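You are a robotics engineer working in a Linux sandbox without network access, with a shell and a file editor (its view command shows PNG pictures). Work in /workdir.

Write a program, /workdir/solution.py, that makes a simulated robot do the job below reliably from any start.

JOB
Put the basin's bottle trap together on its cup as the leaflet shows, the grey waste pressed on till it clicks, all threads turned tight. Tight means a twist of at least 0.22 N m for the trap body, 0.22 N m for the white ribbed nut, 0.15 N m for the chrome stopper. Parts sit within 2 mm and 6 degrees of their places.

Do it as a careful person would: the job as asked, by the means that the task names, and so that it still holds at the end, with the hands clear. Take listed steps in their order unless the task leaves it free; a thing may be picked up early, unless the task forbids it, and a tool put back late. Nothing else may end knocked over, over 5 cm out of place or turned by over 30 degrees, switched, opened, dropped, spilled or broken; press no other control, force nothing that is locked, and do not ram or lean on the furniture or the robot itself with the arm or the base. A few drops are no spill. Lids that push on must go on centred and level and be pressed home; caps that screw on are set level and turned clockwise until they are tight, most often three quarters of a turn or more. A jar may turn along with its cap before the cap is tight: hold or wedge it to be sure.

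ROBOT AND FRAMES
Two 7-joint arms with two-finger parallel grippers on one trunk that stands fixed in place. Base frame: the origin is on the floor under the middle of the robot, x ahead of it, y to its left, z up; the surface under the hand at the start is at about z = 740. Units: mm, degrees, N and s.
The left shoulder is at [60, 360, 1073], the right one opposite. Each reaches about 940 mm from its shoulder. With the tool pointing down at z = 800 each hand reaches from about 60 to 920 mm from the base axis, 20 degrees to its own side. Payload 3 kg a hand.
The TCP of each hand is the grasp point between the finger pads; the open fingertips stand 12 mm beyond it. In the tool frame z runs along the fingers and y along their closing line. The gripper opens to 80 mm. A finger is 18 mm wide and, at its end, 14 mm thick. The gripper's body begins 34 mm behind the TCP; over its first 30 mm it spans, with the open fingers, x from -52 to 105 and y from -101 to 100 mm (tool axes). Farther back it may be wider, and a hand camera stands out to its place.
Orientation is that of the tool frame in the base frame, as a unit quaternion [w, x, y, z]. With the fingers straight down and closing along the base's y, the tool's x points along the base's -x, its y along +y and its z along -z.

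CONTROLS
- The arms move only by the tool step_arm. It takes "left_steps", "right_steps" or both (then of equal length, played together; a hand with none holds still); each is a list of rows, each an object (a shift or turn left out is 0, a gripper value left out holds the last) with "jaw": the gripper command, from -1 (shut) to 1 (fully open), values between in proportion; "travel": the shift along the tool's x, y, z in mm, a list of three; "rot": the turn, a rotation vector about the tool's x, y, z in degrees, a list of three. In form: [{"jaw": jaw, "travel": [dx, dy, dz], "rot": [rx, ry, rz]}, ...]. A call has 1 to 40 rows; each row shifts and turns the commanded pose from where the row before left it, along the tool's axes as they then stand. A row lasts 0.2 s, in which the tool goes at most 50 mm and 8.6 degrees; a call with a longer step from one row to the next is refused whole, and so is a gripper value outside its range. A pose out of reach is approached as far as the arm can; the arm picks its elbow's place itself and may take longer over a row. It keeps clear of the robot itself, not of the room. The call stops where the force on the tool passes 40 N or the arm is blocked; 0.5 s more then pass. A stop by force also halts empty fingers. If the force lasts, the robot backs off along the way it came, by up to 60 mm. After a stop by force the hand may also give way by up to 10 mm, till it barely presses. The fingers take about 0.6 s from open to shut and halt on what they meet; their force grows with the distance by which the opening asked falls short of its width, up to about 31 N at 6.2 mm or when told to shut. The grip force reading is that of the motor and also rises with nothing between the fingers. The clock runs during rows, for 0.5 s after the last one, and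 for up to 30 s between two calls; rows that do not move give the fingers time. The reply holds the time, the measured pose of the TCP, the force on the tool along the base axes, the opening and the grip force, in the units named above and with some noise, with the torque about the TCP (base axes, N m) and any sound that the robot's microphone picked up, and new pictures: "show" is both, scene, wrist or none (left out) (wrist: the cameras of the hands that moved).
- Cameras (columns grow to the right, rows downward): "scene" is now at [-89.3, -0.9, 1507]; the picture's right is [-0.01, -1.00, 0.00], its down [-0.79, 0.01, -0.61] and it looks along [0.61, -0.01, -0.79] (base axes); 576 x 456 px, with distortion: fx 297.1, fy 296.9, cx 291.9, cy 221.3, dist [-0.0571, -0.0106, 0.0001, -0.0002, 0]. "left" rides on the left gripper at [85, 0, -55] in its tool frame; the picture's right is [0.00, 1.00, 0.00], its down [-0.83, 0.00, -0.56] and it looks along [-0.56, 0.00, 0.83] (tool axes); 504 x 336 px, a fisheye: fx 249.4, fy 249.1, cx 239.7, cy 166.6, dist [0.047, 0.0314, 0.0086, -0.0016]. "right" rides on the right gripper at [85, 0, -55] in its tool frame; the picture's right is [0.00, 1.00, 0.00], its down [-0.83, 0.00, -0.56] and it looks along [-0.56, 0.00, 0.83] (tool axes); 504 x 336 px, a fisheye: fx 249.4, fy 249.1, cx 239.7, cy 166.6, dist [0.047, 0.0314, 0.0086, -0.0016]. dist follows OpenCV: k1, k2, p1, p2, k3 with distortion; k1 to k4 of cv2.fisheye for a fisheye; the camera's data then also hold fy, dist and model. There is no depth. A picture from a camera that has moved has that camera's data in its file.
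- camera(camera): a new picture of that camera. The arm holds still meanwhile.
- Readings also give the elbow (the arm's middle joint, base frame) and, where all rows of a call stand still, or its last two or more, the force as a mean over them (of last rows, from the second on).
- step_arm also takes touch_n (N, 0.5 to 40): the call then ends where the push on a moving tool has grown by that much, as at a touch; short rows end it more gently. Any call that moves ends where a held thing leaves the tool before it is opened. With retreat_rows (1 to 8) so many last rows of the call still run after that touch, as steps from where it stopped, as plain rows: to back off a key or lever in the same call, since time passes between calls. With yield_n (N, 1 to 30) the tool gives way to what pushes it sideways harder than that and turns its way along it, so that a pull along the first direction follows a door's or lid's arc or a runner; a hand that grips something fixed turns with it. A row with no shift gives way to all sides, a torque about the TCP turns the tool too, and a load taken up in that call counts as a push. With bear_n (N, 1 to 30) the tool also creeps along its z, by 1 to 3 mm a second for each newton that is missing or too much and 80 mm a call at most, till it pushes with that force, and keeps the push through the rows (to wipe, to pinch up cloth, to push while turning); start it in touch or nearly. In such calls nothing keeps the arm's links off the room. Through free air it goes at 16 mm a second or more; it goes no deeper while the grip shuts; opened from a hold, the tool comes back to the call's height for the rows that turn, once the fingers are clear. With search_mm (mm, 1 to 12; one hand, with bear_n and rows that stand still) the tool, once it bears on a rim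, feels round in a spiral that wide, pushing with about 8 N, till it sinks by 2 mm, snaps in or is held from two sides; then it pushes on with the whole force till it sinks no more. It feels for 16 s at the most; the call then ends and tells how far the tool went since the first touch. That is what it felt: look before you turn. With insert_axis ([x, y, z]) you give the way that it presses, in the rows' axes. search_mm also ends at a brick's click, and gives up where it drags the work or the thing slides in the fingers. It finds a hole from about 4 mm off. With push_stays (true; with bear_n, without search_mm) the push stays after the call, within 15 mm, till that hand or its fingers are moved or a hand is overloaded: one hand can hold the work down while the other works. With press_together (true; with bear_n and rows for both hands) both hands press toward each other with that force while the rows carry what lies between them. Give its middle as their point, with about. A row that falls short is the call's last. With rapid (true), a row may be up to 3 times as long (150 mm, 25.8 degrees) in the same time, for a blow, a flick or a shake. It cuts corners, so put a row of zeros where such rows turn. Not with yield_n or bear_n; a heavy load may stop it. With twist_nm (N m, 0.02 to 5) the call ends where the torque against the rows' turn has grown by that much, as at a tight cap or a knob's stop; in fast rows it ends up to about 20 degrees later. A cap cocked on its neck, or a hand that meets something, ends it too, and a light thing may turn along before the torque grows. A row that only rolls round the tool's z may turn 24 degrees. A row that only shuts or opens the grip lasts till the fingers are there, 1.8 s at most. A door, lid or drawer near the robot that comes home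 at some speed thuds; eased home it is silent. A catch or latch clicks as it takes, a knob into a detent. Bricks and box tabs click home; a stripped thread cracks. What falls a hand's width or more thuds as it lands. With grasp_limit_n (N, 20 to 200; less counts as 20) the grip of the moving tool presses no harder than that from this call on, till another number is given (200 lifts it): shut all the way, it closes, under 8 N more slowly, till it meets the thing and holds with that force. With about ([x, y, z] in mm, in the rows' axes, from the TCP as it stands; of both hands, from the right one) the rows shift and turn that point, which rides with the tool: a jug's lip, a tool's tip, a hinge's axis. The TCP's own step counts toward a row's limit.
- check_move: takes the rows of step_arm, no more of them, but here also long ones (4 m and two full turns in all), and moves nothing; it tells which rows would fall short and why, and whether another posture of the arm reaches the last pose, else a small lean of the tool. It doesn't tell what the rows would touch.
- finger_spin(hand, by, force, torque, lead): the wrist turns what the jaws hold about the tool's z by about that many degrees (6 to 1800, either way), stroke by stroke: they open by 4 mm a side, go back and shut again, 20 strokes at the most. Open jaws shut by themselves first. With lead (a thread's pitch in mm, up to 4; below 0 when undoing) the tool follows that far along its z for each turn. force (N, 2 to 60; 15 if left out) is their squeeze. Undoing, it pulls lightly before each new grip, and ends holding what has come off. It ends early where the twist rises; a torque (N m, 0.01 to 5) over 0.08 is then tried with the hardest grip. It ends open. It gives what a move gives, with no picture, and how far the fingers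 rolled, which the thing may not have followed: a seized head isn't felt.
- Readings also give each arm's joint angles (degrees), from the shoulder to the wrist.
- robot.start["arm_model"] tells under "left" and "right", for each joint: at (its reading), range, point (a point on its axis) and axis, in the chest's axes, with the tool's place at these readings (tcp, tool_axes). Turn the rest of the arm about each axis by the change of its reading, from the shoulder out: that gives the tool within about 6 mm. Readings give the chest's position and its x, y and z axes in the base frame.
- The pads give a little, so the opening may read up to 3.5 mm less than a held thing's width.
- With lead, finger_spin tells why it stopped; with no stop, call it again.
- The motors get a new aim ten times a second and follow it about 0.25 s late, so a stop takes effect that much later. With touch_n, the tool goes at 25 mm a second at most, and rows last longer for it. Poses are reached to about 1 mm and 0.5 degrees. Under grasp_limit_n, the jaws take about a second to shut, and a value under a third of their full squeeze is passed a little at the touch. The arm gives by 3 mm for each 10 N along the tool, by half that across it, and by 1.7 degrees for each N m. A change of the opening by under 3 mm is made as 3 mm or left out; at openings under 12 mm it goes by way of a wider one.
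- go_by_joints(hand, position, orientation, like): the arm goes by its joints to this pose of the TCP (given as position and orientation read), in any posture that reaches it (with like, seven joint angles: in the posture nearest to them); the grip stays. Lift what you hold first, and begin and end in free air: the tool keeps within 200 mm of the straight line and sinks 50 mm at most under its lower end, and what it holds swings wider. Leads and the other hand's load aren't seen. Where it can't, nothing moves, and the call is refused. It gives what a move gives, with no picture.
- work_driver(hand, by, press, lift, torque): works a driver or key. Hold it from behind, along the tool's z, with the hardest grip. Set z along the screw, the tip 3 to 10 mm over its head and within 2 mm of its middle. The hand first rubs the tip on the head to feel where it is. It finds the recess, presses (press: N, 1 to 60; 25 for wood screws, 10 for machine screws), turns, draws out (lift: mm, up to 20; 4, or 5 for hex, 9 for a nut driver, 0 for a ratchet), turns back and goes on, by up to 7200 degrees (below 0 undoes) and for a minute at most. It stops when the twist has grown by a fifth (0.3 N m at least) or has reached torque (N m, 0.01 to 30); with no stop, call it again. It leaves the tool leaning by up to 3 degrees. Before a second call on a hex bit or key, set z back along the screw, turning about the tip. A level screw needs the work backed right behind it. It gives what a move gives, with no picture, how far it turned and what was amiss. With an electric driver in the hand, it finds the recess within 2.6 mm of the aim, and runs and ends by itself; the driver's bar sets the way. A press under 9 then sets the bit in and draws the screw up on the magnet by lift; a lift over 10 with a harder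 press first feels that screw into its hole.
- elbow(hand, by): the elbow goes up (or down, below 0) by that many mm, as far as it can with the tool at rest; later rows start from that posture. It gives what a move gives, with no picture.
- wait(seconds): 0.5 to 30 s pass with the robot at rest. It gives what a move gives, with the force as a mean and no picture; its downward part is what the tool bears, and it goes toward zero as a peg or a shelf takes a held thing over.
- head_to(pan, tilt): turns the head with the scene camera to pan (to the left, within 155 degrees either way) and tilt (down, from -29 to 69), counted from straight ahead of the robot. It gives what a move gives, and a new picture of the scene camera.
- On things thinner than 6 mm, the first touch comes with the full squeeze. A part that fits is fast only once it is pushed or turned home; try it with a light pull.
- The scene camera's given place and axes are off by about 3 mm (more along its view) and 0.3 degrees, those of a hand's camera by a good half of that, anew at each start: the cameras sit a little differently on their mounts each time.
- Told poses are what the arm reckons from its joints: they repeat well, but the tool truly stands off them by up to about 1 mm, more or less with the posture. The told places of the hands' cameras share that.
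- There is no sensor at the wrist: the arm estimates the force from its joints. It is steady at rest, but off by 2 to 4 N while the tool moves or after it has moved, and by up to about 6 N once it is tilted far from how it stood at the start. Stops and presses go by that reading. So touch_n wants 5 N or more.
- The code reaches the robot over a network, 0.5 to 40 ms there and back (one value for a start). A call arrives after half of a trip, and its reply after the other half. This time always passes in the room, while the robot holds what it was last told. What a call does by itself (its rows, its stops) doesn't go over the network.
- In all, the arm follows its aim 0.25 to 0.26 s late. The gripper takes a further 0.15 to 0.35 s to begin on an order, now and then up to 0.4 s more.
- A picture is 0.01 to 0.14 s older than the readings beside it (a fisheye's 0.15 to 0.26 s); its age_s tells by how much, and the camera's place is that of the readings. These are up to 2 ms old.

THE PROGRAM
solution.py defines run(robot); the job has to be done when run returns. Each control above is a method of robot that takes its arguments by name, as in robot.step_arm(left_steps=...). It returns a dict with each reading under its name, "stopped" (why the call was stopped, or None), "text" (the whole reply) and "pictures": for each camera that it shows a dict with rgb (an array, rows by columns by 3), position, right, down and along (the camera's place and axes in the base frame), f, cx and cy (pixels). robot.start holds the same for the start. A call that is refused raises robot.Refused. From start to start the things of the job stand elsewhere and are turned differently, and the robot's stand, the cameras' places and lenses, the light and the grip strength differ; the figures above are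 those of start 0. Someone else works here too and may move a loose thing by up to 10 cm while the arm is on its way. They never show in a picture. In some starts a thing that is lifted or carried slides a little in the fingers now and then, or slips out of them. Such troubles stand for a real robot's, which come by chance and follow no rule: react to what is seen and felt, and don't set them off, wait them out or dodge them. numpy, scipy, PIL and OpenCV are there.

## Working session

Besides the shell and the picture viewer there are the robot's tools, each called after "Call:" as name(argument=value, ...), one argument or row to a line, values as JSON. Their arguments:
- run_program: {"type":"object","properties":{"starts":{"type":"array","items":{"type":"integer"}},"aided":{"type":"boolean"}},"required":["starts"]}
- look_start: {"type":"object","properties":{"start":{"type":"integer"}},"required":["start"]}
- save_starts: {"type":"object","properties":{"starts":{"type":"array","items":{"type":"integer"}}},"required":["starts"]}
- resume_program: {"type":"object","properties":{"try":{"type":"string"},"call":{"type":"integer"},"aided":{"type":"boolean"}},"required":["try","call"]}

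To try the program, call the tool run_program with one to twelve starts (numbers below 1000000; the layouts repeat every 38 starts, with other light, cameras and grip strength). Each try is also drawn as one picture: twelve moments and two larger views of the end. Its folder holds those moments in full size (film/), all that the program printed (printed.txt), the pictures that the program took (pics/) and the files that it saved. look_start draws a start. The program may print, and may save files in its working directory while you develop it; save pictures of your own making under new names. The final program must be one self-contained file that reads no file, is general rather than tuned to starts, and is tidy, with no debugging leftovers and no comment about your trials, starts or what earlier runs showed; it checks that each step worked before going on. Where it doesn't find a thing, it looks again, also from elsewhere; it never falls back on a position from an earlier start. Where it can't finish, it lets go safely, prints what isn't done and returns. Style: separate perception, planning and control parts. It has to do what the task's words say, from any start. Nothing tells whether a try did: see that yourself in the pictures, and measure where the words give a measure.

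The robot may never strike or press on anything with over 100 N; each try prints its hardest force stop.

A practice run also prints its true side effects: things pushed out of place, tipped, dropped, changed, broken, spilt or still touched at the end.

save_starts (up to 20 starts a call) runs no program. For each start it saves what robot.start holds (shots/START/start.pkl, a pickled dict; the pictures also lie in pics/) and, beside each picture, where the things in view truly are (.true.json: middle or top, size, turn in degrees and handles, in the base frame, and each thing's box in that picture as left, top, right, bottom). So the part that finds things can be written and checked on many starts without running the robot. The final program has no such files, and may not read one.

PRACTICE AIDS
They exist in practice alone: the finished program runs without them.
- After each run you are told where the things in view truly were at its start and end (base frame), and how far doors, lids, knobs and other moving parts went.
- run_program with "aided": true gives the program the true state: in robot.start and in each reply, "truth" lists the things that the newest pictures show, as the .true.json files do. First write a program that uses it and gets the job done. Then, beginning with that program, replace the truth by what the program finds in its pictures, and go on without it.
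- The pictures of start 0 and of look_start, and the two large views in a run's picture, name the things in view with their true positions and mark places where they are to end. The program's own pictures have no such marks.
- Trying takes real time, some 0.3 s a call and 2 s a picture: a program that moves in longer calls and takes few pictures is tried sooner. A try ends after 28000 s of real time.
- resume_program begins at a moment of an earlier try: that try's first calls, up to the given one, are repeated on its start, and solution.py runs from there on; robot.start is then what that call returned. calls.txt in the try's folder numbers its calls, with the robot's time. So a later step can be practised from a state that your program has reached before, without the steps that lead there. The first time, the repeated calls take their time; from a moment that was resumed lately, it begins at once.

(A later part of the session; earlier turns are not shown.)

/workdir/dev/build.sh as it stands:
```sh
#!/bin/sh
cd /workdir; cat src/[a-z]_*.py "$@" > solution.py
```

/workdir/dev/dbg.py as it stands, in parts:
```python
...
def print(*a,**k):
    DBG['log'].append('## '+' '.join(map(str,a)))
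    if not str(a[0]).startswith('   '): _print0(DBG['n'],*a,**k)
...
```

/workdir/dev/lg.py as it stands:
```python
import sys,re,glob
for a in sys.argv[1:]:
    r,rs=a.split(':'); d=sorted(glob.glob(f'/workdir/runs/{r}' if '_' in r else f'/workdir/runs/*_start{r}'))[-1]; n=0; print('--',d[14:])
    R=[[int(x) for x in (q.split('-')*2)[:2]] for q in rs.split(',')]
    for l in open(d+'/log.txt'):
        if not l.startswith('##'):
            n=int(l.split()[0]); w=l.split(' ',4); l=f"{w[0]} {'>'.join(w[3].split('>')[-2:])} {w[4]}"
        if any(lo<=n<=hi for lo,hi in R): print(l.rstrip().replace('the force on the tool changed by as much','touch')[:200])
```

```bash
cd /workdir && sed -n '536,541p' runs/048_start18/calls.txt | cut -c1-400; ls runs/048_start18; cat src/b_search.py
```

```text
536 990.7 s go_by_joints
537 993.1 s step_arm
538 993.8 s step_arm
539 994.6 s step_arm
540 996.9 s step_arm
541 1001.5 s go_by_joints
calls.txt
film
film.png
log.txt
pics
printed.txt
solution.py
states.pkl
views.pkl


DIRECTIONS = 8
LOOSE = np.array([3, 3, 4, 8, 8, 8])     # how far a rough pose may be off
EDGE_TILT = 20            # of a part that stands half on the board
# Brightness, warmth and greenness beside the board's (as logarithms): the lowest and highest usual values.
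COLOURS = {'pale': ((0.45, 0.08, 0), (2, 0.2, 0.04)), 'grey': ((-0.2, 0.03, 0), (0.5, 0.08, 0.02)),
           'red': ((-0.6, 0.75, -0.6), (0.2, 1.5, -0.28)), 'blue': ((-0.9, -1.3, -0.08), (0.2, -0.6, 0.05)),
           'black': ((-2, 0, -0.03), (-0.65, 0.15, 0.03))}
PART_COLOURS = {'waste': 'grey', 'seal': 'red', 'washer': 'blue', 'gasket': 'black'}


def edge_maps(image):
    """For each direction: how clear an edge that runs that way is at each pixel."""
    across, down = (cv2.Sobel(image, -1, *order, scale=1 / 8) for order in ((1, 0), (0, 1)))
    add = np.ones((1, 3), np.float32)
    first, second = cv2.transform(down * down - across * across, add), cv2.transform(-2 * across * down, add)
    size = np.hypot(first, second) + 1e-6
    clear = clearness(np.sqrt(size) / (cv2.transform(image, add / 3) + 25))
    maps = [clear * np.maximum((first * np.cos(angle) + second * np.sin(angle)) / size, 0) ** 2
            for angle in np.radians(steps(DIRECTIONS)).astype(np.float32)]
    return np.array([edges - cv2.blur(edges, (11, 11)) for edges in maps])


def direction_of(ways):
    """The edge map that goes with each way (to the right and down in the picture)."""
    return np.round(np.arctan2(ways[:, 1], ways[:, 0]) / np.pi * DIRECTIONS).astype(int) % DIRECTIONS


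def balanced(ways):
    """Weights for stretches of edge, such that long straight runs count for less."""
    lengths, directions = norm(ways), direction_of(ways)
    return lengths / np.sqrt(np.bincount(directions, lengths)[directions] + 1e-6)


def colour_maps(view, board):
    """How like each of the parts' colours each pixel is."""
    pixels = view.project(plan_grid(board, BOARD_HALF - 10, 12))
    shown = view.shows(pixels) & (pixels[..., 1] < 0.7 * view.size[1])
    if shown.sum() < 12:
        return np.full((len(COLOURS),) + view.tone.shape[:2], 0.5, np.float32)
    mix = np.array([[1 / 3, 1 / 3, 1 / 3], [1, 0, -1], [-0.5, 1, -0.5]], np.float32)
    colour = cv2.transform(view.tone - np.median(sample(view.tone, pixels)[shown], 0), mix)
    return np.array([np.exp(-(((colour - np.clip(colour, *usual)) / [0.35, 0.12, 0.12]) ** 2).sum(-1))
                     for usual in COLOURS.values()], np.float32)


def colour_of(name):
    return list(COLOURS).index(PART_COLOURS.get(name, 'pale'))


def view_worth(view, points, pixels):
    """How well a view shows each point: from above, from near, and clear of the fingers."""
    sight = view.eye - points
    clear = view.shows(pixels) & (pixels[..., 1] < 0.7 * view.size[1])
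    return (clear * 250 ** 2 * sight[..., 2] ** 4 / (sight ** 2).sum(-1) ** 3).astype(np.float32)


def rest_poses(name):
    """The ways in which a part may lie, with its middle over the origin and its lowest point at 0."""
    shape, poses = SHAPES[name], []
    for tilt in REST_TILTS[name] + ((EDGE_TILT,) if shape.height < 60 else ()):
        lying = tilt % 180 > 0
        rolls = (-90, 90) if name == 'body' and lying else (0,)
        headings = steps(int(shape.reach * 0.6) if lying or name == 'body' else 1)
        poses += [turn(Z, heading) @ turn(Y, tilt) @ turn(Z, roll) @ shift(*-shape.middle)
                  for heading in headings for roll in rolls]
    return [moved(pose, -carry(pose, shape.hull)[:, 2].min() * Z) for pose in poses]


class Survey:
    """The edges and colours that some views agree on, in a stack of plans over an area of the table."""

    CELL = np.array([2.0, 2.0, 5.0])
    BORDER = 32

    def __init__(self, views, world, frame, half):
        self.world, self.frame = world, moved(frame, (TABLE_Z - frame[2, 3]) * Z)
        grid = plan_grid(self.frame, np.add(half, self.BORDER * self.CELL[0]), self.CELL[0])
        self.spots = grid[self.BORDER:-self.BORDER, self.BORDER:-self.BORDER]
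        self.colours = {view: colour_maps(view, world.board) for view in views}
        self.plans = []
        for level in np.arange(0, 110, self.CELL[2]):
            points, cues, worths = grid + level * Z, 0, 0
            for view, maps in self.colours.items():
                pixels = view.project(points)
                worth = view_worth(view, points, pixels)
                cues += worth * np.array([*edge_maps(sample(view.smooth, pixels)), *(sample(m, pixels) for m in maps)])
                worths += worth
            self.plans.append(cues / np.maximum(worths, 0.02))

    def gather(self, points, cues, weights):
        """For each spot: the weighted mean of the cues at these offsets from it."""
        rows, columns = self.spots.shape[:2]
        total = np.zeros((rows, columns), np.float32)
        cells = np.round(points / self.CELL).astype(int) + [self.BORDER, self.BORDER, 0]
        for (row, column, level), cue, weight in zip(cells, cues, weights / weights.sum()):
            cv2.scaleAdd(self.plans[level][cue, row:row + rows, column:column + columns], weight, total, total)
        return total

    def match(self, name, pose):
        """For each spot: how well the part, seen from above in this pose, fits there."""
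        shape, eye = SHAPES[name], carry(inverse(pose), 300 * Z[None])[0]
        points, ways = shape.outline(eye)
        ways = ways @ pose[1::-1, :3].T
        skin = shape.skin[~shape.hides(shape.skin, eye)]
        edges = self.gather(carry(pose, points), direction_of(ways), balanced(ways))
        colour = self.gather(carry(pose, skin), [DIRECTIONS + colour_of(name)] * len(skin), np.ones(len(skin)))
        return edges * (0.25 + colour)

    def likely_poses(self, name, free, count=16):
        """The best few poses of the part, with no more than two of a kind at one spot."""
        past, found = self.world.past_board(self.spots), []
        floors = {TABLE_Z: past > -15, BOARD_Z: past < 30}
        if name in ON_RAILS:
            floors[RAIL_Z] = past < 0
        for rest in rest_poses(name):
            on_edge = abs(tilt_of(rest) - EDGE_TILT) < 1
            for floor, allowed in ({TABLE_Z: abs(past) < 25} if on_edge else floors).items():
                pose = moved(rest, (floor - TABLE_Z) * Z)
                score = self.match(name, pose) * (allowed & free)
                for _ in range(5):
                    row, column = np.unravel_index(score.argmax(), score.shape)
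                    found.append((score[row, column], self.spots[row, column], pose))
                    cv2.circle(score, (column, row), 12, 0, -1)
        kept = []
        for _, spot, pose in sorted(found, key=lambda entry: -entry[0]):
            rivals = [other for place, other in kept if norm(place - spot) < 30 and abs(tilt_of(pose) - tilt_of(other)) < 1]
            if len(rivals) < 2 and all(norm(pose - other).max() > 0.7 for other in rivals):
                kept.append((spot, pose))
            if len(kept) == count:
                break
        return [moved(self.frame, spot - self.frame[:3, 3]) @ pose for spot, pose in kept]


def fitness(shape, pose, views, blockers=()):
    """0 to 1: the share of the shape's outline that lies on clear edges in the views."""
    found, seen = 0.0, 0.0
    for trace in traces(shape, pose, views, blockers):
        offsets, clear = trace.nearest_edges(2)
        share = trace.lengths.sum() / trace.whole_length
        found += share * np.average(clear * np.exp(-(offsets / 1.2) ** 2),
                                    weights=balanced(trace.normals * trace.lengths[:, None]))
        seen += share
    return found / max(seen, 0.4)


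def colour_match(name, pose, views, colours, blockers=()):
    """0 to 1: how well the views show the part's colour where it should be."""
    matches = [[0.5]]
    for view in views:
        skin = carry(pose, SHAPES[name].skin)
        for thing in (Thing(SHAPES[name], pose), *blockers):
            skin = skin[~thing.hides(skin, view.eye)]
        pixels = view.project(skin)
        if view.shows(pixels).any():
            matches.append(sample(colours[view][colour_of(name)], pixels[None, view.shows(pixels)])[0])
    return np.concatenate(matches).mean()


def settle(name, pose, views, world):
    """Fits a part that rests on the table, the board or its rails: its fitness and its pose."""
    shape = SHAPES[name]
    free = fit(shape, leap(shape, pose, views, LOOSE), views, LOOSE)
    middle, hull = Thing(shape, free).middle, carry(free, shape.hull)
    sunk = (world.floor_at(hull) - hull[:, 2]).max()
    straddles = np.ptp(world.floor_at(hull)) > 0
    belief = 0.95 if straddles and abs(sunk) < 4 else 0.7
    tilt = min(REST_TILTS[name], key=lambda rest: abs(rest - tilt_of(free)))
    side = np.cross(Z, free[:3, 2])
    resting = spun(free, side / (norm(side) + 1e-12), tilt - tilt_of(free), middle)
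    lowest = carry(resting, shape.hull)[:, 2].min()
    floor = world.floor_at(middle)
    if name in ON_RAILS and lowest > (BOARD_Z + RAIL_Z) / 2:
        floor = RAIL_Z
    resting = fit(shape, moved(resting, (floor - lowest) * Z), views, (3, 3, 0, 0, 0, 6))
    return max((belief * fitness(shape, free, views), free), (fitness(shape, resting, views), resting),
               key=lambda fit: fit[0])


def sightings(name, poses, views, world, colours):
    """(score, Thing) for each of the rough poses, once fitted to the views that show it best."""
    found = []
    for pose in poses:
        middle = Thing(SHAPES[name], pose).middle
        worth = {view: view_worth(view, middle, view.project(middle)) for view in views}
        best = [view for view in sorted(views, key=worth.get)[-3:] if worth[view] > 0.02]
        if best:
            score, pose = settle(name, pose, best, world)
            found.append((score * (0.4 + 0.6 * colour_match(name, pose, best, colours)), Thing(SHAPES[name], pose)))
    return found


def overlap(first, second):
    """Whether two things take up the same ground."""
    plans = [cv2.convexHull(carry(thing.pose, thing.shape.hull)[:, :2].astype(np.float32))
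             for thing in (first, second)]
    return cv2.intersectConvexConvex(*plans)[0] > 0.3 * min(map(cv2.contourArea, plans))


def find_parts(views, world, names, frame, half):
    """{name: (score, Thing)}: the set of sightings in an area that explains the views best."""
    survey = Survey(views, world, frame, half)
    free = world.things_distance(survey.spots + 15 * Z, but=names) > 8
    others = [thing for name, thing in world.things.items() if name not in names]
    sets = [(0.0, {})]
    for name in names:
        options = [(score, thing) for score, thing
                   in sightings(name, survey.likely_poses(name, free), views, world, survey.colours)
                   if not any(overlap(thing, other) for other in others)]
        sets += [(total + score * thing.shape.reach, {**found, name: (score, thing)})
                 for total, found in sets for score, thing in options
                 if not any(norm(thing.middle - other.middle) < 90 and overlap(thing, other) for _, other in found.values())]
        sets = sorted(sets, key=lambda entry: -entry[0])[:60]
    return sets[0][1]


def study_part(views, world, name, near, half=36):
    """(score, Thing) for one part in close views, whichever way it lies; None if it isn't about there."""
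    found = find_parts(views, world, [name], moved(world.board, near - world.board[:3, 3]), (half, half))
    if not found:
        return None
    shape, middle = SHAPES[name], found[name][1].middle
    poses = [moved(rest, middle - Thing(shape, rest).middle) for rest in rest_poses(name)]
    poses += [moved(found[name][1].pose, offset) for offset in circle(10, 0, 8)]
    poses = sorted((leap(shape, pose, views, LOOSE) for pose in poses), key=lambda pose: -fitness(shape, pose, views))
    colours = {view: colour_maps(view, world.board) for view in views}
    return max([found[name]] + sightings(name, poses[:4], views, world, colours), key=lambda sighting: sighting[0])
```

```bash
cd /workdir && cat src/b_perception.py; cat dev/off.py; cat dev/pics.py
```

```text
# ======================================================================
# Perception
# ======================================================================

CAMERA_MOUNT = shift(85, 0, -55) @ turn(Y, -34.25) @ turn(Z, 90)


class View:
    """A picture, and the camera that took it."""

    def __init__(self, picture, tool=None, mount=None, gap=None):
        self.rgb = picture['rgb']
        self.size = np.array(self.rgb.shape[1::-1])
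        self.focal = np.array([picture['f'], picture['fy']])
        self.centre = np.array([picture['cx'], picture['cy']]) - 0.5
        self.lens = np.array(picture['dist'])
        self.fisheye = picture['model'] == 'fisheye'
        self.camera = shift(*picture['position'])
        self.camera[:3, :3] = Rotation.from_matrix(
            np.array([picture['right'], picture['down'], picture['along']]).T).as_matrix()
        self.fingers = np.zeros((0, 4))
        if tool is not None:
            self.tool = moved(self.camera @ inverse(shift(*-mount[:3, 3]) @ mount), tool[:3, 3] - self.camera[:3, 3])
            self.camera = self.tool @ mount
            self.fingers = finger_balls(gap)
        self.eye = self.camera[:3, 3]
        self.smooth = cv2.GaussianBlur(self.rgb.astype(np.float32), (0, 0), 0.7)
        self.tone = np.log(self.smooth + 4)

    def project(self, points):
        local = (points - self.camera[:3, 3]) @ self.camera[:3, :3]
        aside = np.hypot(local[..., 0], local[..., 1]) + 1e-9
        angle = np.arctan2(aside, local[..., 2])
        if self.fisheye:
            radius = angle * np.polyval([*self.lens[3::-1], 1], np.minimum(angle, 1.3) ** 2)
        else:
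            slope = np.tan(np.minimum(angle, 1.0))
            radius = slope * np.polyval([*self.lens[1::-1], 1], slope ** 2)
        return local[..., :2] * (radius / aside)[..., None] * self.focal + self.centre

    def shows(self, pixels):
        return ((pixels > 1) & (pixels < self.size - 2)).all(-1)

    def fingers_hide(self, points):
        if not len(self.fingers):
            return np.zeros(len(points), bool)
        sight, middles = points - self.eye, carry(self.tool, self.fingers[:, :3]) - self.eye
        length = norm(sight)[:, None]
        along = sight @ middles.T / length
        nearest = np.minimum(along, length)
        return ((middles ** 2).sum(1) - nearest * (2 * along - nearest) < (self.fingers[:, 3] + 2.2) ** 2).any(1)


def sample(image, pixels):
    """The image's values at fractional pixel places (an array of at least two axes, then u and v)."""
    flat = pixels.reshape(-1, pixels.shape[-2], 2).astype(np.float32)
    values = cv2.remap(image, flat, None, cv2.INTER_LINEAR, borderMode=cv2.BORDER_REPLICATE)
    return values.reshape(pixels.shape[:-1] + image.shape[2:])


def plan_grid(frame, half, cell):
    """Points of a level grid round the frame's origin; rows run along its x."""
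    rows, columns = (np.arange(-reach, reach + cell / 2, cell) for reach in half)
    local = np.stack(np.broadcast_arrays(rows[:, None], columns, 0.0), -1)
    return carry(frame, local)


def surfaces(views, points):
    """The share of the views in which each point looks like wood, dark board or paper."""
    votes = np.zeros((4,) + points.shape[:-1], np.float32)
    for view in views:
        pixels = view.project(points)
        tone = sample(view.tone, pixels)
        shown = view.shows(pixels)
        warmth = tone[..., 0] - tone[..., 2]
        wood = shown & (warmth > 0.45)
        if wood.any():
            wood = shown & (warmth > np.median(warmth[wood]) - 0.25)
            pale = tone.mean(-1) > np.median(tone[wood].mean(-1)) + 0.3
            votes += [wood, shown & ~wood & ~pale, shown & ~wood & pale, shown]
    return votes[:3] / np.maximum(votes[3], 1)


def best_placing(views, frame, half, cell, turns, pattern):
    """Where near the frame a pattern fits the surfaces best.

    The pattern holds a weight for wood, board and paper in each of its cells.
    """
    best = (-np.inf, None)
    for degrees in turns:
        turned = frame @ turn(Z, degrees)
        points = plan_grid(turned, np.add(half, (np.array(pattern.shape[1:]) - 1) / 2 * cell), cell)
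        score = sum(cv2.matchTemplate(seen, weights, cv2.TM_CCORR)
                    for seen, weights in zip(surfaces(views, points), pattern.astype(np.float32)))
        place = np.array(np.unravel_index(score.argmax(), score.shape)) * cell - half
        best = max(best, (score.max(), turned @ shift(*place)), key=lambda found: found[0])
    return best[1]


def find_board(views, guess=None):
    """The pose of the parts board's top: anywhere ahead, or else close to a guess."""
    cell = 5.0 if guess is None else 2.0
    past = (abs(plan_grid(np.eye(4), BOARD_HALF + 30, cell)[..., :2]) - BOARD_HALF).max(-1)
    inside = np.clip(-past / cell, -1, 1) * np.where(past > -30, 1, 0.2)
    pattern = np.stack([-inside, np.maximum(inside, -0.3), 0 * inside])
    if guess is None:
        return best_placing(views, shift(620, 0, BOARD_Z), (250, 400), cell, np.arange(-30, 31, 1.5), pattern)
    return best_placing(views, guess, (16, 16), cell, np.arange(-2, 2.1, 0.25), pattern)


def find_leaflet(views, board):
    """The pose of the leaflet's stand, from the edge on which its sheet meets the table."""
    back, side, _ = np.moveaxis(plan_grid(np.eye(4), (40, LEAFLET_HALF + 40), 5.0), -1, 0)
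    sheet = np.where((back > 0) & (abs(side) < LEAFLET_HALF + 2), 1.0, -1.0)
    pattern = np.stack([-sheet, np.maximum(sheet, 0) / 2, sheet])
    behind = board @ shift(BOARD_HALF[0] + 140, 0, TABLE_Z - BOARD_Z)
    return best_placing(views, behind, (150, 250), 5.0, np.arange(-40, 41, 2), pattern)


def find_wall(views, board):
    """How far to the right of the board's middle the table ends; a wall may stand there."""
    points = plan_grid(board @ shift(z=TABLE_Z - BOARD_Z), (BOARD_HALF[0] + 100, 900), 5.0)
    wood = cv2.morphologyEx(surfaces(views, points)[0], cv2.MORPH_OPEN, np.ones((3, 9)))
    ends = [900 - 5.0 * np.argmax(row > 0.5) for row in wood if (row[:100] > 0.5).any()]
    return float(np.median(ends)) - 20 if ends else BOARD_HALF[1] + 150


class Pads:
    """The outline of the open fingers' dark pads, in the tool frame."""

    SIDES = np.array([[(8.65, 43.3, 9.25), (8.65, 47, 9.3)], [(9.05, 49.2, 6.2), (9.25, 49.2, -3.6)],
                      [(5.9, 47.55, -6.75), (-3.8, 47.85, -6.45)], [(-7.2, 47.3, -6.7), (-7.2, 42.6, -6.6)]])
    middle = np.zeros(3)

    def outline(self, _):
        starts, ends = np.vstack([self.SIDES, self.SIDES[:, ::-1] * [1, -1, 1]]).swapaxes(0, 1)
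        return np.linspace(starts, ends, 8, axis=1).reshape(-1, 3), np.repeat((ends - starts) / 4, 8, 0)


class Trace:
    """The edges of a shape as they should lie in a view."""

    def __init__(self, shape, pose, view, blockers=()):
        points, ways = shape.outline((view.eye - pose[:3, 3]) @ pose[:3, :3])
        points, ways = carry(pose, points), ways @ pose[:3, :3].T
        pixels = view.project(points)
        along = (view.project(points + ways / 20) - pixels) * 20
        self.whole_length = norm(along).sum()
        keep = view.shows(pixels) & ~view.fingers_hide(points)
        for thing in blockers:
            keep &= ~thing.hides(points, view.eye, skin=-1.0)
        self.view, self.points, self.pixels = view, points[keep], pixels[keep]
        self.lengths = norm(along[keep])
        self.normals = along[keep] @ [[0, 1], [-1, 0]] / (self.lengths[:, None] + 1e-9)

    def edges_across(self, reach):
        """Offsets along the normals (px), and how clear an edge each point has at each of them."""
        offsets = np.arange(-reach - 1, reach + 1.1, 0.5)
        across = self.pixels[:, None] + offsets[:, None] * self.normals[:, None]
        aside = self.normals[:, None] @ [[0, 1], [-1, 0]]
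        profile = sum(sample(self.view.smooth, across + step * aside) for step in (-1, 0, 1)) / 3
        slope = norm(profile[:, 2:] - profile[:, :-2])
        before, here, after = slope[:, :-2], slope[:, 1:-1], slope[:, 2:]
        contrast = here / (profile[:, 2:-2].mean(-1) + 25)
        return (offsets[2:-2] + (before - after) / np.minimum(before - 2 * here + after, -1e-6) / 4,
                np.where((here >= before) & (here > after), clearness(contrast), 0))

    def nearest_edges(self, reach):
        """For each point: how far along its normal the likeliest edge lies (px), and how clear it is."""
        offsets, clear = self.edges_across(reach)
        best = np.arange(len(clear)), (clear * np.exp(-np.linspace(-1, 1, clear.shape[1]) ** 2)).argmax(1)
        return offsets[best] * (clear[best] > 0), clear[best]

    def slopes(self, middle, axes):
        """How far each point goes along its normal (px) for a mm along and a degree about each axis."""
        motions = np.concatenate([np.broadcast_to(axes.T[:, None], (3,) + self.points.shape),
                                  np.radians(np.cross(axes.T[:, None], self.points - middle))])
        return ((self.view.project(self.points + motions / 10) - self.pixels) * self.normals).sum(-1) * 10


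def clearness(contrast):
    """0 to 1: how surely a change of colour (per px, as a share of the brightness) is an edge."""
    return contrast ** 2 / (contrast ** 2 + 0.07 ** 2)


def traces(shape, pose, views, blockers):
    return [trace for trace in (Trace(shape, pose, view, blockers) for view in views) if len(trace.points) > 5]


def nudged(shape, pose, step, axes):
    return moved(spun(pose, axes @ step[3:], 1, Thing(shape, pose).middle), axes @ step[:3])


def leap(shape, pose, views, slack, blockers=(), axes=np.eye(3), reach=10):
    """Of many poses within the slack, about the one whose outline lies on the most edges."""
    shown = traces(shape, pose, views, blockers)
    if not shown:
        return pose
    slopes = np.hstack([trace.slopes(Thing(shape, pose).middle, axes) for trace in shown]).astype(np.float32)
    clear = np.vstack([trace.edges_across(reach)[1] * trace.lengths[:, None] for trace in shown]).astype(np.float32)
    chance = np.random.default_rng(0)
    leaders = np.zeros((1, 6))
    for spread, blur in ((0.8, 3.0), (0.35, 2.3), (0.15, 1.8)):
        tries = np.vstack([leaders, chance.choice(leaders, 800) + chance.normal(0, spread, (800, 6)) * slack])
        columns = (tries.astype(np.float32) @ slopes + reach) * 2
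        rows = np.broadcast_to(np.arange(len(clear), dtype=np.float32), columns.shape)
        score = cv2.remap(cv2.GaussianBlur(clear, (0, 1), blur), columns, rows, cv2.INTER_LINEAR).sum(1)
        score *= 1 - 0.03 * ((tries / np.maximum(slack, 1e-3)) ** 2).sum(1)
        leaders = tries[np.argsort(-score)[:12]]
    return nudged(shape, pose, leaders[0], axes)


def refine(shape, pose, views, slack, blockers=(), axes=np.eye(3), reaches=(2.5, 2, 1.5, 1.5)):
    """Fits the pose to the nearest edges in the views.

    `slack` tells how far the first pose may be off: mm along and degrees about each of the `axes`.
    """
    change = np.zeros(6)
    stiffness = np.diag(1 / np.maximum(slack, 1e-3) ** 2)
    for reach in reaches:
        matrix, vector = stiffness.copy(), -stiffness @ change
        for trace in traces(shape, pose, views, blockers):
            offsets, clear = trace.nearest_edges(reach)
            slopes = trace.slopes(Thing(shape, pose).middle, axes)
            weights = clear * trace.lengths / 8 / (1 + (2 * offsets / reach) ** 2)
            matrix += slopes * weights @ slopes.T
            vector += slopes * weights @ offsets
        step = np.linalg.solve(matrix, vector)
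        change += step
        pose = nudged(shape, pose, step, axes)
    return pose


def fit(shape, pose, views, slack, blockers=(), axes=np.eye(3)):
    """The pose near the given one at which the shape matches the views best."""
    return refine(shape, leap(shape, pose, views, np.array(slack), blockers, axes), views, slack, blockers, axes)


def find_mount(picture):
    """Where a hand's camera truly sits on the tool, from how it sees the open fingers."""
    view = View(picture)
    view.camera = CAMERA_MOUNT
    trace = Trace(Pads(), np.eye(4), view)
    grid = np.stack(np.meshgrid(*[np.arange(-7, 7.1, 0.5)] * 2, np.arange(-4, 4.1, 2)), -1).reshape(-1, 3)
    offsets = grid @ CAMERA_MOUNT[:3, :3].T
    pixels = view.project(trace.points + offsets[:, None])
    darker = sample(view.tone, pixels - 1.5 * trace.normals) - sample(view.tone, pixels + 1.5 * trace.normals)
    rough = shift(*offsets[np.clip(darker.mean(-1), -0.5, 0.5).sum(1).argmax()])
    return inverse(refine(Pads(), rough, [view], (9, 9, 9, 0, 0, 0), reaches=(2, 2, 1.5, 1.5))) @ CAMERA_MOUNT
import sys,os,time; sys.path.insert(0,'/workdir/dev'); os.chdir('/workdir')
import glob
exec(''.join(open(f).read() for f in sorted(glob.glob('src/[a-z]_*.py'))))
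from data import sheet,label,tile
import pics
np.set_printoptions(suppress=True,linewidth=200,precision=2)
def views(r):
    out={}
    for d in pics.load(r):
        v=View(d['pic'],d['tool'],d['mount'],d['gap']); v.d=d; v.n=d['n']; out[v.n]=v
    return out
def stack(upto,incl=True):
    s=SHAPES['cup']; N=list(PARTS)
    for n in N[1:N.index(upto)+incl]: s=s.topped(SHAPES[n],PARTS[n].seat)
    return s
def world_of(v):
    W=World(); d=v.d; W.board,W.leaflet,W.wall=d['board'],d['leaflet'],d['wall']; W.things={n:Thing(SHAPES[n],p) for n,p in d['things'].items()}
    if d['part'] not in(None,'cup') and 'cup' in W.things: W.things['cup'].shape=stack(d['part'],False)
    return W
def over(v,shape,pose,text='',half=80,scale=3,blockers=(),centre=None):
    return tile(v,Thing(shape,pose).middle if centre is None else centre,Trace(shape,pose,v,blockers).pixels,half,scale,f'{v.n} {text}')
import sys,pickle,cv2,numpy as np,glob; sys.path.insert(0,'/workdir/dev')
from data import sheet,label
def run_dir(r): return sorted(glob.glob(f'/workdir/runs/{r}' if '_' in r else f'/workdir/runs/*_start{r}'))[-1]
def load(r):
    V=pickle.load(open(run_dir(r)+'/views.pkl','rb'))
    for v in V: v['pic']['rgb']=cv2.imdecode(v['pic']['rgb'],1)
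    return V
if __name__=='__main__':
    ims=[]
    for a in sys.argv[1:]:
        r,ns=a.split(':'); V=load(r)
        for n in ns.split(','):
            z=n.endswith('z'); v=min(V,key=lambda v:abs(v['n']-int(n.rstrip('z')))); im=(255*(v['pic']['rgb']/255)**0.7).astype(np.uint8)
            if z: im=cv2.resize(im[150:318,126:378],(504,336),interpolation=cv2.INTER_CUBIC)
            ims.append(label(im,f"{r} {v['n']} {v['part']} {v['tag'][-30:]}"))
    sheet(ims,min(3,len(ims)) if len(ims)!=4 else 2)
```

```bash
cd /workdir && cat dev/resume.sh; cat > solution.py <<'E'
def run(robot):
    print(robot.start['right_joint angles'], robot.start['right_elbow'], robot.start['left_position'], robot.start['left_elbow'])
    rows=[{'travel':[22.5,0,0]}]*2
    print(robot.check_move(right_steps=rows)['text'][:600])
    r=robot.step_arm(right_steps=rows)
    print(r['text'][:700]); print(r['right_joint angles'])
E
```

```text
#!/bin/sh
# usage: resume.sh runs/NNN_startS CALL [extra.py]   (state = latest BEGIN at or before CALL)
cd /workdir; python - "$1" "$2" > /tmp/state.py <<'P'
import pickle,sys
A=pickle.load(open(sys.argv[1]+'/states.pkl','rb')); n=int(sys.argv[2]); S=A[max(k for k in A if k<=n)]; S['n']=n; print('\nSTATE=',repr(pickle.dumps(S)))
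print({k:v['part'] for k,v in A.items()},file=sys.stderr)
P
sh dev/build.sh dev/dbg.py /tmp/state.py $3
```

Call:
resume_program(
  try="runs/048_start18",
  call=538,
)

```text
start 18: the program ran to its end; ended at 995 s after 2 calls; force stops 0; side effects: trap strainer is still touched; picture: runs/049_start18/film.png
truly, at the start (base frame, mm): trap cup middle [630.0, 103.0, 776.0], turned -154.0 degrees; red seal middle [537.0, 177.0, 760.0], turned -90.0 degrees; chrome pipe middle [731.0, -165.0, 796.0], turned 159.0 degrees; blue washer middle [686.0, -68.0, 754.0], turned 12.0 degrees; black gasket middle [677.0, -233.0, 761.0], turned -90.0 degrees; chrome strainer middle [627.0, 191.0, 756.0], turned 51.0 degrees; trap body middle [527.0, 348.0, 774.0], turned 152.0 degrees; white ribbed nut middle [487.0, 49.0, 761.0], turned -69.0 degrees; grey waste middle [524.0, -203.0, 775.0], turned 89.0 degrees; chrome stopper middle [729.0, 274.0, 762.0], turned -37.0 degrees; trap parts board middle [607.0, 27.0, 749.0], turned -90.0 degrees
truly, at the end (base frame, mm): trap cup middle [687.0, 67.0, 776.0], turned 22.0 degrees; red seal middle [687.0, 67.0, 788.0], turned 144.0 degrees; chrome pipe middle [687.0, 67.0, 877.0], turned -165.0 degrees; blue washer middle [688.0, 67.0, 879.0], turned 63.0 degrees; black gasket middle [687.0, 68.0, 937.0], turned -34.0 degrees; chrome strainer middle [693.0, 102.0, 978.0], turned -168.0 degrees; trap body middle [679.0, 54.0, 833.0], turned -122.0 degrees; white ribbed nut middle [687.0, 67.0, 877.0], turned -122.0 degrees; grey waste middle [687.0, 67.0, 930.0], turned 139.0 degrees; chrome stopper middle [729.0, 274.0, 762.0], turned -37.0 degrees; trap parts board middle [607.0, 27.0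, 749.0], turned -90.0 degrees; trap leaflet middle [906.0, -20.0, 873.0], turned -93.0 degrees
[36.8, 74.6, -0.9, 10.0, 0.8, 95.3, -45.5] [322.1, -165.1, 1076.9] [380.2, 520.3, 1149.9] [-51.0, 309.1, 1376.0]
right hand would fall short: row 1, 2 (row 1: joint 4 at its end (1 is at the shoulder); short by 13.0 mm and 0.0 degrees; another posture of the arm reaches the last pose)
time: 994.6
left_position: [380.2, 520.4, 1149.9]
left_orientation: [0.001, 0.001, 1.0, -0.002]
left_ft_force: [-0.4, -2.3, -0.7]
left_ft_torque: [0.25, 0.02, -0.07]
left_finger_gap: 79.5
left_grip_force: 0.0
left_joint angles: [-25.4, -36.6, -1.1, 141.5, -0.4, 75.1, -26.3]
left_elbow: [-51.0, 309.1, 1376.0]
right_position: [693.7, 101.6, 988.3]
right_orientation: [-0.003, -0.657, 0.754, 0.002]
right_ft_force: [-1.3, -0.7, 0.1]
right_ft_torque: [0.16, -0.16, 0.0]
right_finger_gap: 57.0
right_grip_force: 31.2
right_joint angles: [36.1, 76.7, -0.8, 6.1, 0.9, 97.6, -46.1]
right_elbow: [325.2, -169.1, 1066.0]
right hand out of reach, approached as far as the arm can: row 1 (row 1: joint 4 at its
[36.1, 76.7, -0.8, 6.1, 0.9, 97.6, -46.1]
```

```bash
cd /workdir && python dev/lg.py 4:208-236 | cut -c1-200; python dev/pics.py 4:215,228,230,232,234,240
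```

```text
-- 048_start4
208 look_at>look l [741.6 -31.8 899.4] F[0.4 -0.7 0.3] Tz0.14 g57.1/0 q36 |pipe [778, -32] z[740, 832] t0 y78 |cup [553, 106] z[750, 802] t0 y-27
## study_part 0.32 at[777.9 -32.4 786. ] tilt 0
209 park>swing l [666.8 348.0 1103.2] F[0.7 -0.6 0.1] Tz-0.09 g57.1/0 q5
210 park>swing l [379.6 519.9 1149.9] F[-0.2 1.5 -0.2] Tz0.01 g57.1/0 q-26
211 park>set_gap l [379.8 519.8 1149.9] F[-0.3 1.6 -0.1] Tz0.0 g79.9/0 q-26
212 pick>set_gap r [380.2 -380.1 1150.1] F[-0.7 0.5 1.2] Tz0.05 g46.6/0 q-3
213 travel>swing r [655.6 -248.9 1129.4] F[-0.7 1.0 -0.5] Tz0.01 g46.6/0 q3
214 travel>swing r [777.7 -31.9 877.3] F[1.0 2.0 -0.3] Tz0.12 g46.6/0 q9
215 pick>look r [777.8 -32.3 877.3] F[0.7 1.7 -0.4] Tz0.11 g46.6/0 q9 |pipe [778, -32] z[740, 832] t0 y78 |cup [553, 106] z[750, 802] t0 y-27
216 pick>move r [777.6 -32.4 857.3] F[-1.9 0.9 0.6] Tz-0.08 g46.6/0 q9
217 pick>feel r [778.1 -32.2 822.4] F[-1.2 0.5 0.4] Tz-0.07 g46.6/0 q9
218 grip>set_gap r [778.1 -32.2 822.1] F[-1.1 0.7 0.4] Tz-0.06 g30.9/30 q9
219 pick>look r [777.8 -32.5 877.0] F[-0.3 0.5 0.8] Tz0.0 g30.9/29 q9 |pipe [778, -32] z[795, 887] t0 y78 |cup [553, 106] z[750, 802] t0 y-27
## find_load d[-0.6 -0.   0. ] at[-0.3 -0.  82.1] lean 0.0 fit 0.77
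220 travel>swing r [714.8 48.7 930.0] F[-3.2 3.6 4.3] Tz-0.01 g0.0/22 q-8 STOP the held thing left the tool; the comman
## While fitting the chrome pipe: the right hand was stopped: stopped (right hand): the held thing left the tool; the commanded pose is now the measured one.
221 free_hand>set_gap r [716.0 48.8 929.6] F[-0.2 -0.7 0.6] Tz0.08 g46.2/0 q-8
222 free_hand>feel r [719.8 40.7 978.9] F[-0.4 0.3 0.1] Tz-0.02 g46.2/0 q-8
## BEGIN pipe cpu 54
223 park>swing r [619.7 -220.5 1161.0] F[-0.8 -1.4 0.0] Tz0.06 g46.2/0 q-6
224 park>swing r [380.3 -379.7 1150.0] F[-0.8 -0.8 -0.1] Tz0.06 g46.2/0 q-3
225 park>set_gap r [380.3 -380.0 1149.9] F[-1.1 -1.1 0.3] Tz0.11 g79.9/0 q-3
226 travel>swing l [534.2 137.1 943.2] F[-0.3 0.5 -1.4] Tz-0.01 g79.9/0 q-54
227 look_at>look l [534.2 138.0 943.4] F[-0.2 -0.2 -1.4] Tz-0.03 g79.9/0 q-55 |pipe [796, 26] z[738, 802] t71 y96 |cup [553, 106] z[750, 802] t0 y-27
228 travel>swing l [585.2 125.2 943.9] F[-0.9 0.4 -0.7] Tz-0.1 g79.9/0 q-138
229 look_at>look l [585.0 125.3 943.8] F[-1.0 0.2 -0.4] Tz-0.12 g79.9/0 q-138 |pipe [796, 26] z[738, 802] t71 y96 |cup [553, 106] z[750, 802] t0 y-27
## find_trap 0.59 at[553.1 105.9] d[-0.1 -0.2] yaw 15
##    inspect pipe 0.19 [ 4.  -0.3 40.1] 5.3
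230 travel>swing l [732.9 80.6 909.4] F[1.2 0.9 -0.4] Tz-0.2 g79.9/0 q-107
231 look_at>look l [732.9 80.8 909.4] F[1.2 0.8 -0.4] Tz-0.2 g79.9/0 q-107 |pipe [796, 26] z[738, 802] t71 y96 |cup [553, 106] z[750, 802] t0 y-27
232 travel>swing l [684.2 67.5 909.4] F[-0.5 0.0 -0.3] Tz-0.03 g79.9/0 q-6
233 look_at>look l [684.1 67.3 909.6] F[-0.3 0.0 -0.3] Tz-0.01 g79.9/0 q-6 |pipe [796, 26] z[738, 802] t71 y96 |cup [553, 106] z[750, 802] t0 y-27
## study_part 0.12 at[719.3  23.4 765.7] tilt 90
234 travel>swing l [677.2 71.2 1006.1] F[0.5 1.6 0.1] Tz-0.01 g79.9/0 q-5
235 look_at>look l [677.2 71.2 1006.3] F[0.1 1.0 0.0] Tz-0.01 g79.9/0 q-5 |pipe [796, 26] z[738, 802] t71 y96 |cup [553, 106] z[750, 802] t0 y-27
236 travel>swing l [759.7 49.9 1006.1] F[0.0 0.7 0.2] Tz-0.21 g79.9/0 q-154
```

View /workdir/v.png

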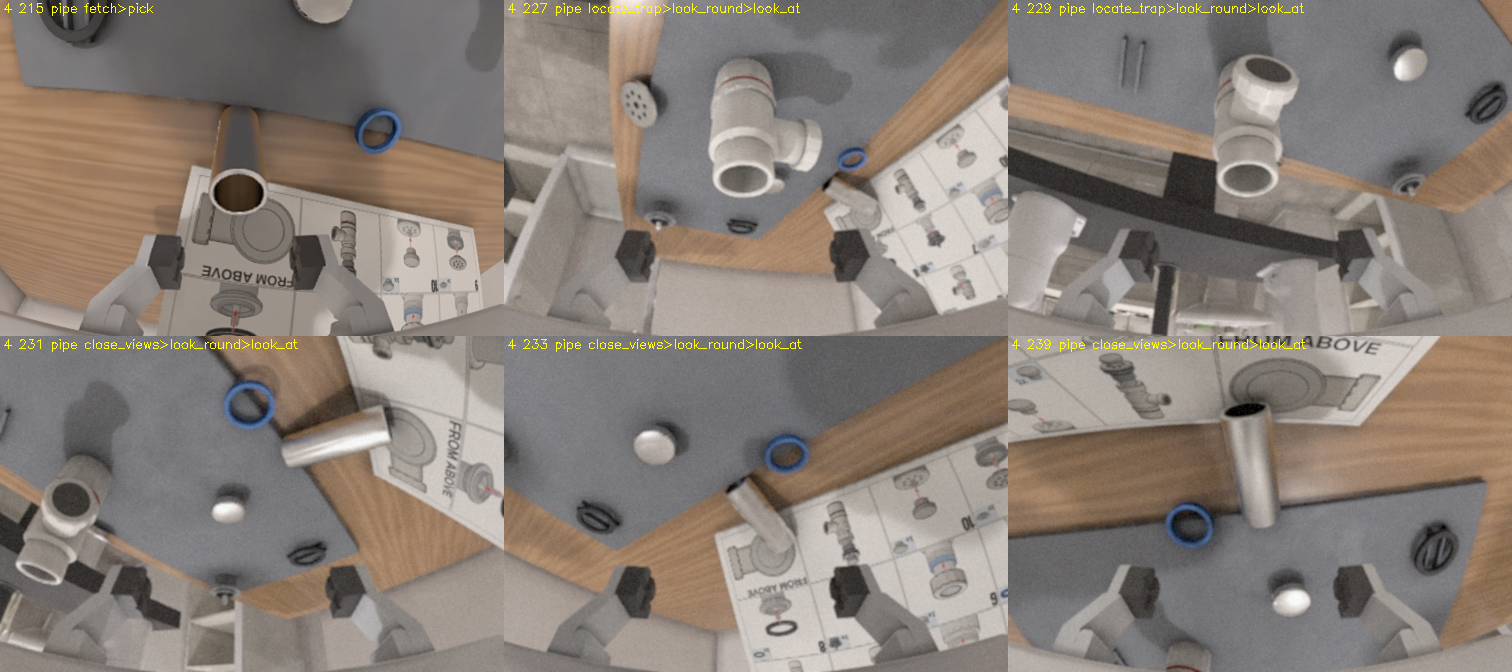

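```bash
cd /workdir && python dev/lg.py 19:26-36,108-156 | grep -v "park>\|travel>swing l" | cut -c1-190; python dev/pics.py 19:130,150,153,155
```

```text
-- 048_start19
26 swing>move r [506.9 -123.4 834.9] F[0.4 -0.9 1.1] Tz0.06 g69.0/0 q-70
27 pick>look r [506.9 -123.4 835.0] F[0.4 -0.9 1.0] Tz0.06 g69.0/0 q-70 |cup [507, -123] z[750, 802] t0 y-65
28 pick>move r [506.8 -123.1 814.9] F[-0.3 -0.6 -0.1] Tz0.03 g69.0/0 q-71
29 pick>feel r [507.0 -123.0 780.0] F[0.6 0.2 -0.1] Tz-0.01 g69.0/0 q-71
30 grip>set_gap r [507.1 -123.0 780.1] F[0.6 0.1 0.0] Tz-0.02 g53.7/34 q-71
31 pick>look r [507.2 -123.0 835.0] F[1.7 0.5 -0.1] Tz0.0 g43.9/0 q-70 STOP the held thing left the tool; the comman |cup [507, -123] z[750, 802] t0 y-64
## While fitting the trap cup: the right hand was stopped: stopped in row 6 (right hand): the held thing left the tool; the commanded pose is now the measured one.
32 free_hand>set_gap r [507.2 -123.0 835.0] F[1.7 0.5 -0.1] Tz0.0 g68.7/0 q-70
33 free_hand>feel r [506.7 -123.1 890.3] F[1.3 0.0 -0.7] Tz-0.05 g68.7/0 q-70
## BEGIN cup cpu 24
108 align>move l [560.6 -118.4 827.8] F[1.1 -1.6 0.2] Tz0.08 g46.9/0 q-78
109 come_over>align l [556.4 -121.5 817.1] F[1.4 -1.9 0.3] Tz0.06 g46.9/0 q-77
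##    aligned 3 [-0.38  0.29] [ 0.2 -0.3]
110 press>feel l [557.5 -122.3 803.6] F[0.6 -0.6 4.0] Tz0.12 g46.9/0 q-77 STOP touch
##    press seal 47 0.6
111 press_down>move l [556.7 -121.6 826.7] F[0.4 -0.6 -0.4] Tz0.01 g46.9/0 q-77
113 look_at>look l [560.7 -114.5 880.7] F[-0.4 -1.7 -0.9] Tz-0.08 g46.9/0 q-82 |seal [558, -123] z[786, 791] t0 y-90 |cup [558, -123] z[750, 802] t0 y-75
115 look_at>look l [564.3 -126.2 881.0] F[1.2 -1.1 -0.5] Tz0.07 g46.9/0 q-164 |seal [558, -123] z[786, 791] t0 y-90 |cup [558, -123] z[750, 802] t0 y-75
## find_trap 0.76 at[ 557.7 -123. ] d[ 1.  -1.2] yaw 168
##    inspect seal 0.78 [-0.4  0.4  0.3] 0.5
## BEGIN body cpu 34
117 look_at>look l [663.3 -188.3 911.7] F[1.3 -1.2 0.2] Tz0.01 g46.9/0 q-162 |body [679, -208] z[733, 810] t90 y-69 |cup [558, -123] z[750, 802] t0 y-75
119 look_at>look l [673.2 -144.2 902.7] F[0.2 -0.8 1.1] Tz0.01 g46.9/0 q-58 |body [679, -208] z[733, 810] t90 y-69 |cup [558, -123] z[750, 802] t0 y-75
## study_part 0.47 at[ 674.1 -193.9  777. ] tilt 89
123 pick>set_gap r [379.8 -500.0 1149.6] F[-1.0 -0.5 0.1] Tz0.01 g56.8/0 q-24
124 travel>swing r [585.7 -319.5 1092.4] F[-0.1 1.2 0.1] Tz-0.04 g56.8/0 q21
125 travel>swing r [610.7 -230.2 897.7] F[0.5 0.6 0.2] Tz-0.03 g56.8/0 q65
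126 swing>move r [610.7 -229.8 818.5] F[0.4 -1.3 1.6] Tz0.09 g56.8/0 q51
127 pick>look r [610.5 -230.0 818.5] F[0.3 -1.3 1.6] Tz0.09 g56.8/0 q51 |body [679, -208] z[733, 810] t90 y-69 |cup [558, -123] z[750, 802] t0 y-75
128 pick>move r [621.6 -220.9 804.1] F[-1.5 1.5 0.3] Tz-0.12 g56.8/0 q50
129 pick>feel r [641.7 -206.6 780.3] F[0.7 1.8 0.5] Tz0.02 g56.8/0 q50
130 grip>set_gap r [641.6 -206.5 780.4] F[0.9 2.0 0.7] Tz0.01 g40.0/34 q50
131 pick>look r [641.5 -206.8 835.2] F[-0.1 0.9 -0.5] Tz-0.09 g40.0/34 q57 |body [680, -206] z[787, 865] t89 y-69 |cup [558, -123] z[750, 802] t0 y-75
## find_load d[ 0.7 -0.7  2.2] at[52.1 -0.7 58.4] lean 43.4 fit 0.59
##    refused
133 travel>swing r [627.6 -303.7 1070.0] F[0.3 -0.4 1.4] Tz0.06 g0.0/26 q24 STOP the held thing left the tool; the comman HEARD thud
## While fitting the trap body: the right hand was stopped: stopped (right hand): the held thing left the tool; the commanded pose is now the measured one.
134 free_hand>set_gap r [628.1 -302.7 1069.9] F[0.2 0.1 0.2] Tz0.01 g56.6/0 q24
## BEGIN body cpu 41
139 look_at>look l [553.4 -116.0 880.4] F[1.2 -1.5 0.7] Tz-0.01 g80.1/0 q-18 |body [712, -312] z[731, 799] t93 y26 |cup [558, -123] z[750, 802] t0 y-75
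141 look_at>look l [565.0 -118.7 880.2] F[0.8 -0.8 -0.5] Tz0.08 g80.1/0 q-112 |body [712, -312] z[731, 799] t93 y26 |cup [558, -123] z[750, 802] t0 y-75
## find_trap 0.72 at[ 557.8 -123.1] d[ 0.  -0.2] yaw -69
##    inspect body 0.16 [ 2.3 -0.5  9.6] 4.1
143 look_at>look l [653.9 -183.1 918.1] F[0.0 -0.9 -0.8] Tz-0.01 g80.1/0 q-85 |body [712, -312] z[731, 799] t93 y26 |cup [558, -123] z[750, 802] t0 y-75
145 look_at>look l [584.3 -202.4 918.3] F[0.1 -0.6 0.7] Tz0.09 g80.1/0 q21 |body [712, -312] z[731, 799] t93 y26 |cup [558, -123] z[750, 802] t0 y-75
## study_part 0.11 at[ 647.1 -257.4  774. ] tilt 95
147 look_at>look l [586.5 -203.8 1006.0] F[0.9 -0.3 -0.2] Tz-0.01 g80.1/0 q17 |body [712, -312] z[731, 799] t93 y26 |cup [558, -123] z[750, 802] t0 y-75
149 look_at>look l [627.0 -227.3 1011.5] F[0.4 -0.2 0.9] Tz0.06 g80.1/0 q-127 |body [712, -312] z[731, 799] t93 y26 |cup [558, -123] z[750, 802] t0 y-75
152 travel>swing r [681.1 -326.7 899.2] F[1.0 -1.4 3.0] Tz0.13 g79.6/0 q-28
153 look_at>look r [681.0 -326.8 898.7] F[0.6 -1.8 3.2] Tz0.13 g79.6/0 q-28 |body [712, -312] z[731, 799] t93 y26 |cup [558, -123] z[750, 802] t0 y-75
154 travel>swing r [699.5 -301.5 899.0] F[0.4 -0.2 0.6] Tz0.08 g79.6/0 q91
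155 look_at>look r [699.6 -301.6 899.1] F[0.4 -0.2 0.6] Tz0.08 g79.6/0 q91 |body [712, -312] z[731, 799] t93 y26 |cup [558, -123] z[750, 802] t0 y-75
## study_part 0.52 at[ 697.9 -319.1  766.6] tilt 93
## While fitting the trap body: neither hand can grip the trap body.
156 free_hand>feel r [699.3 -299.5 954.3] F[2.5 -0.7 1.2] Tz0.0 g79.6/0 q92
## BEGIN body cpu 52
```

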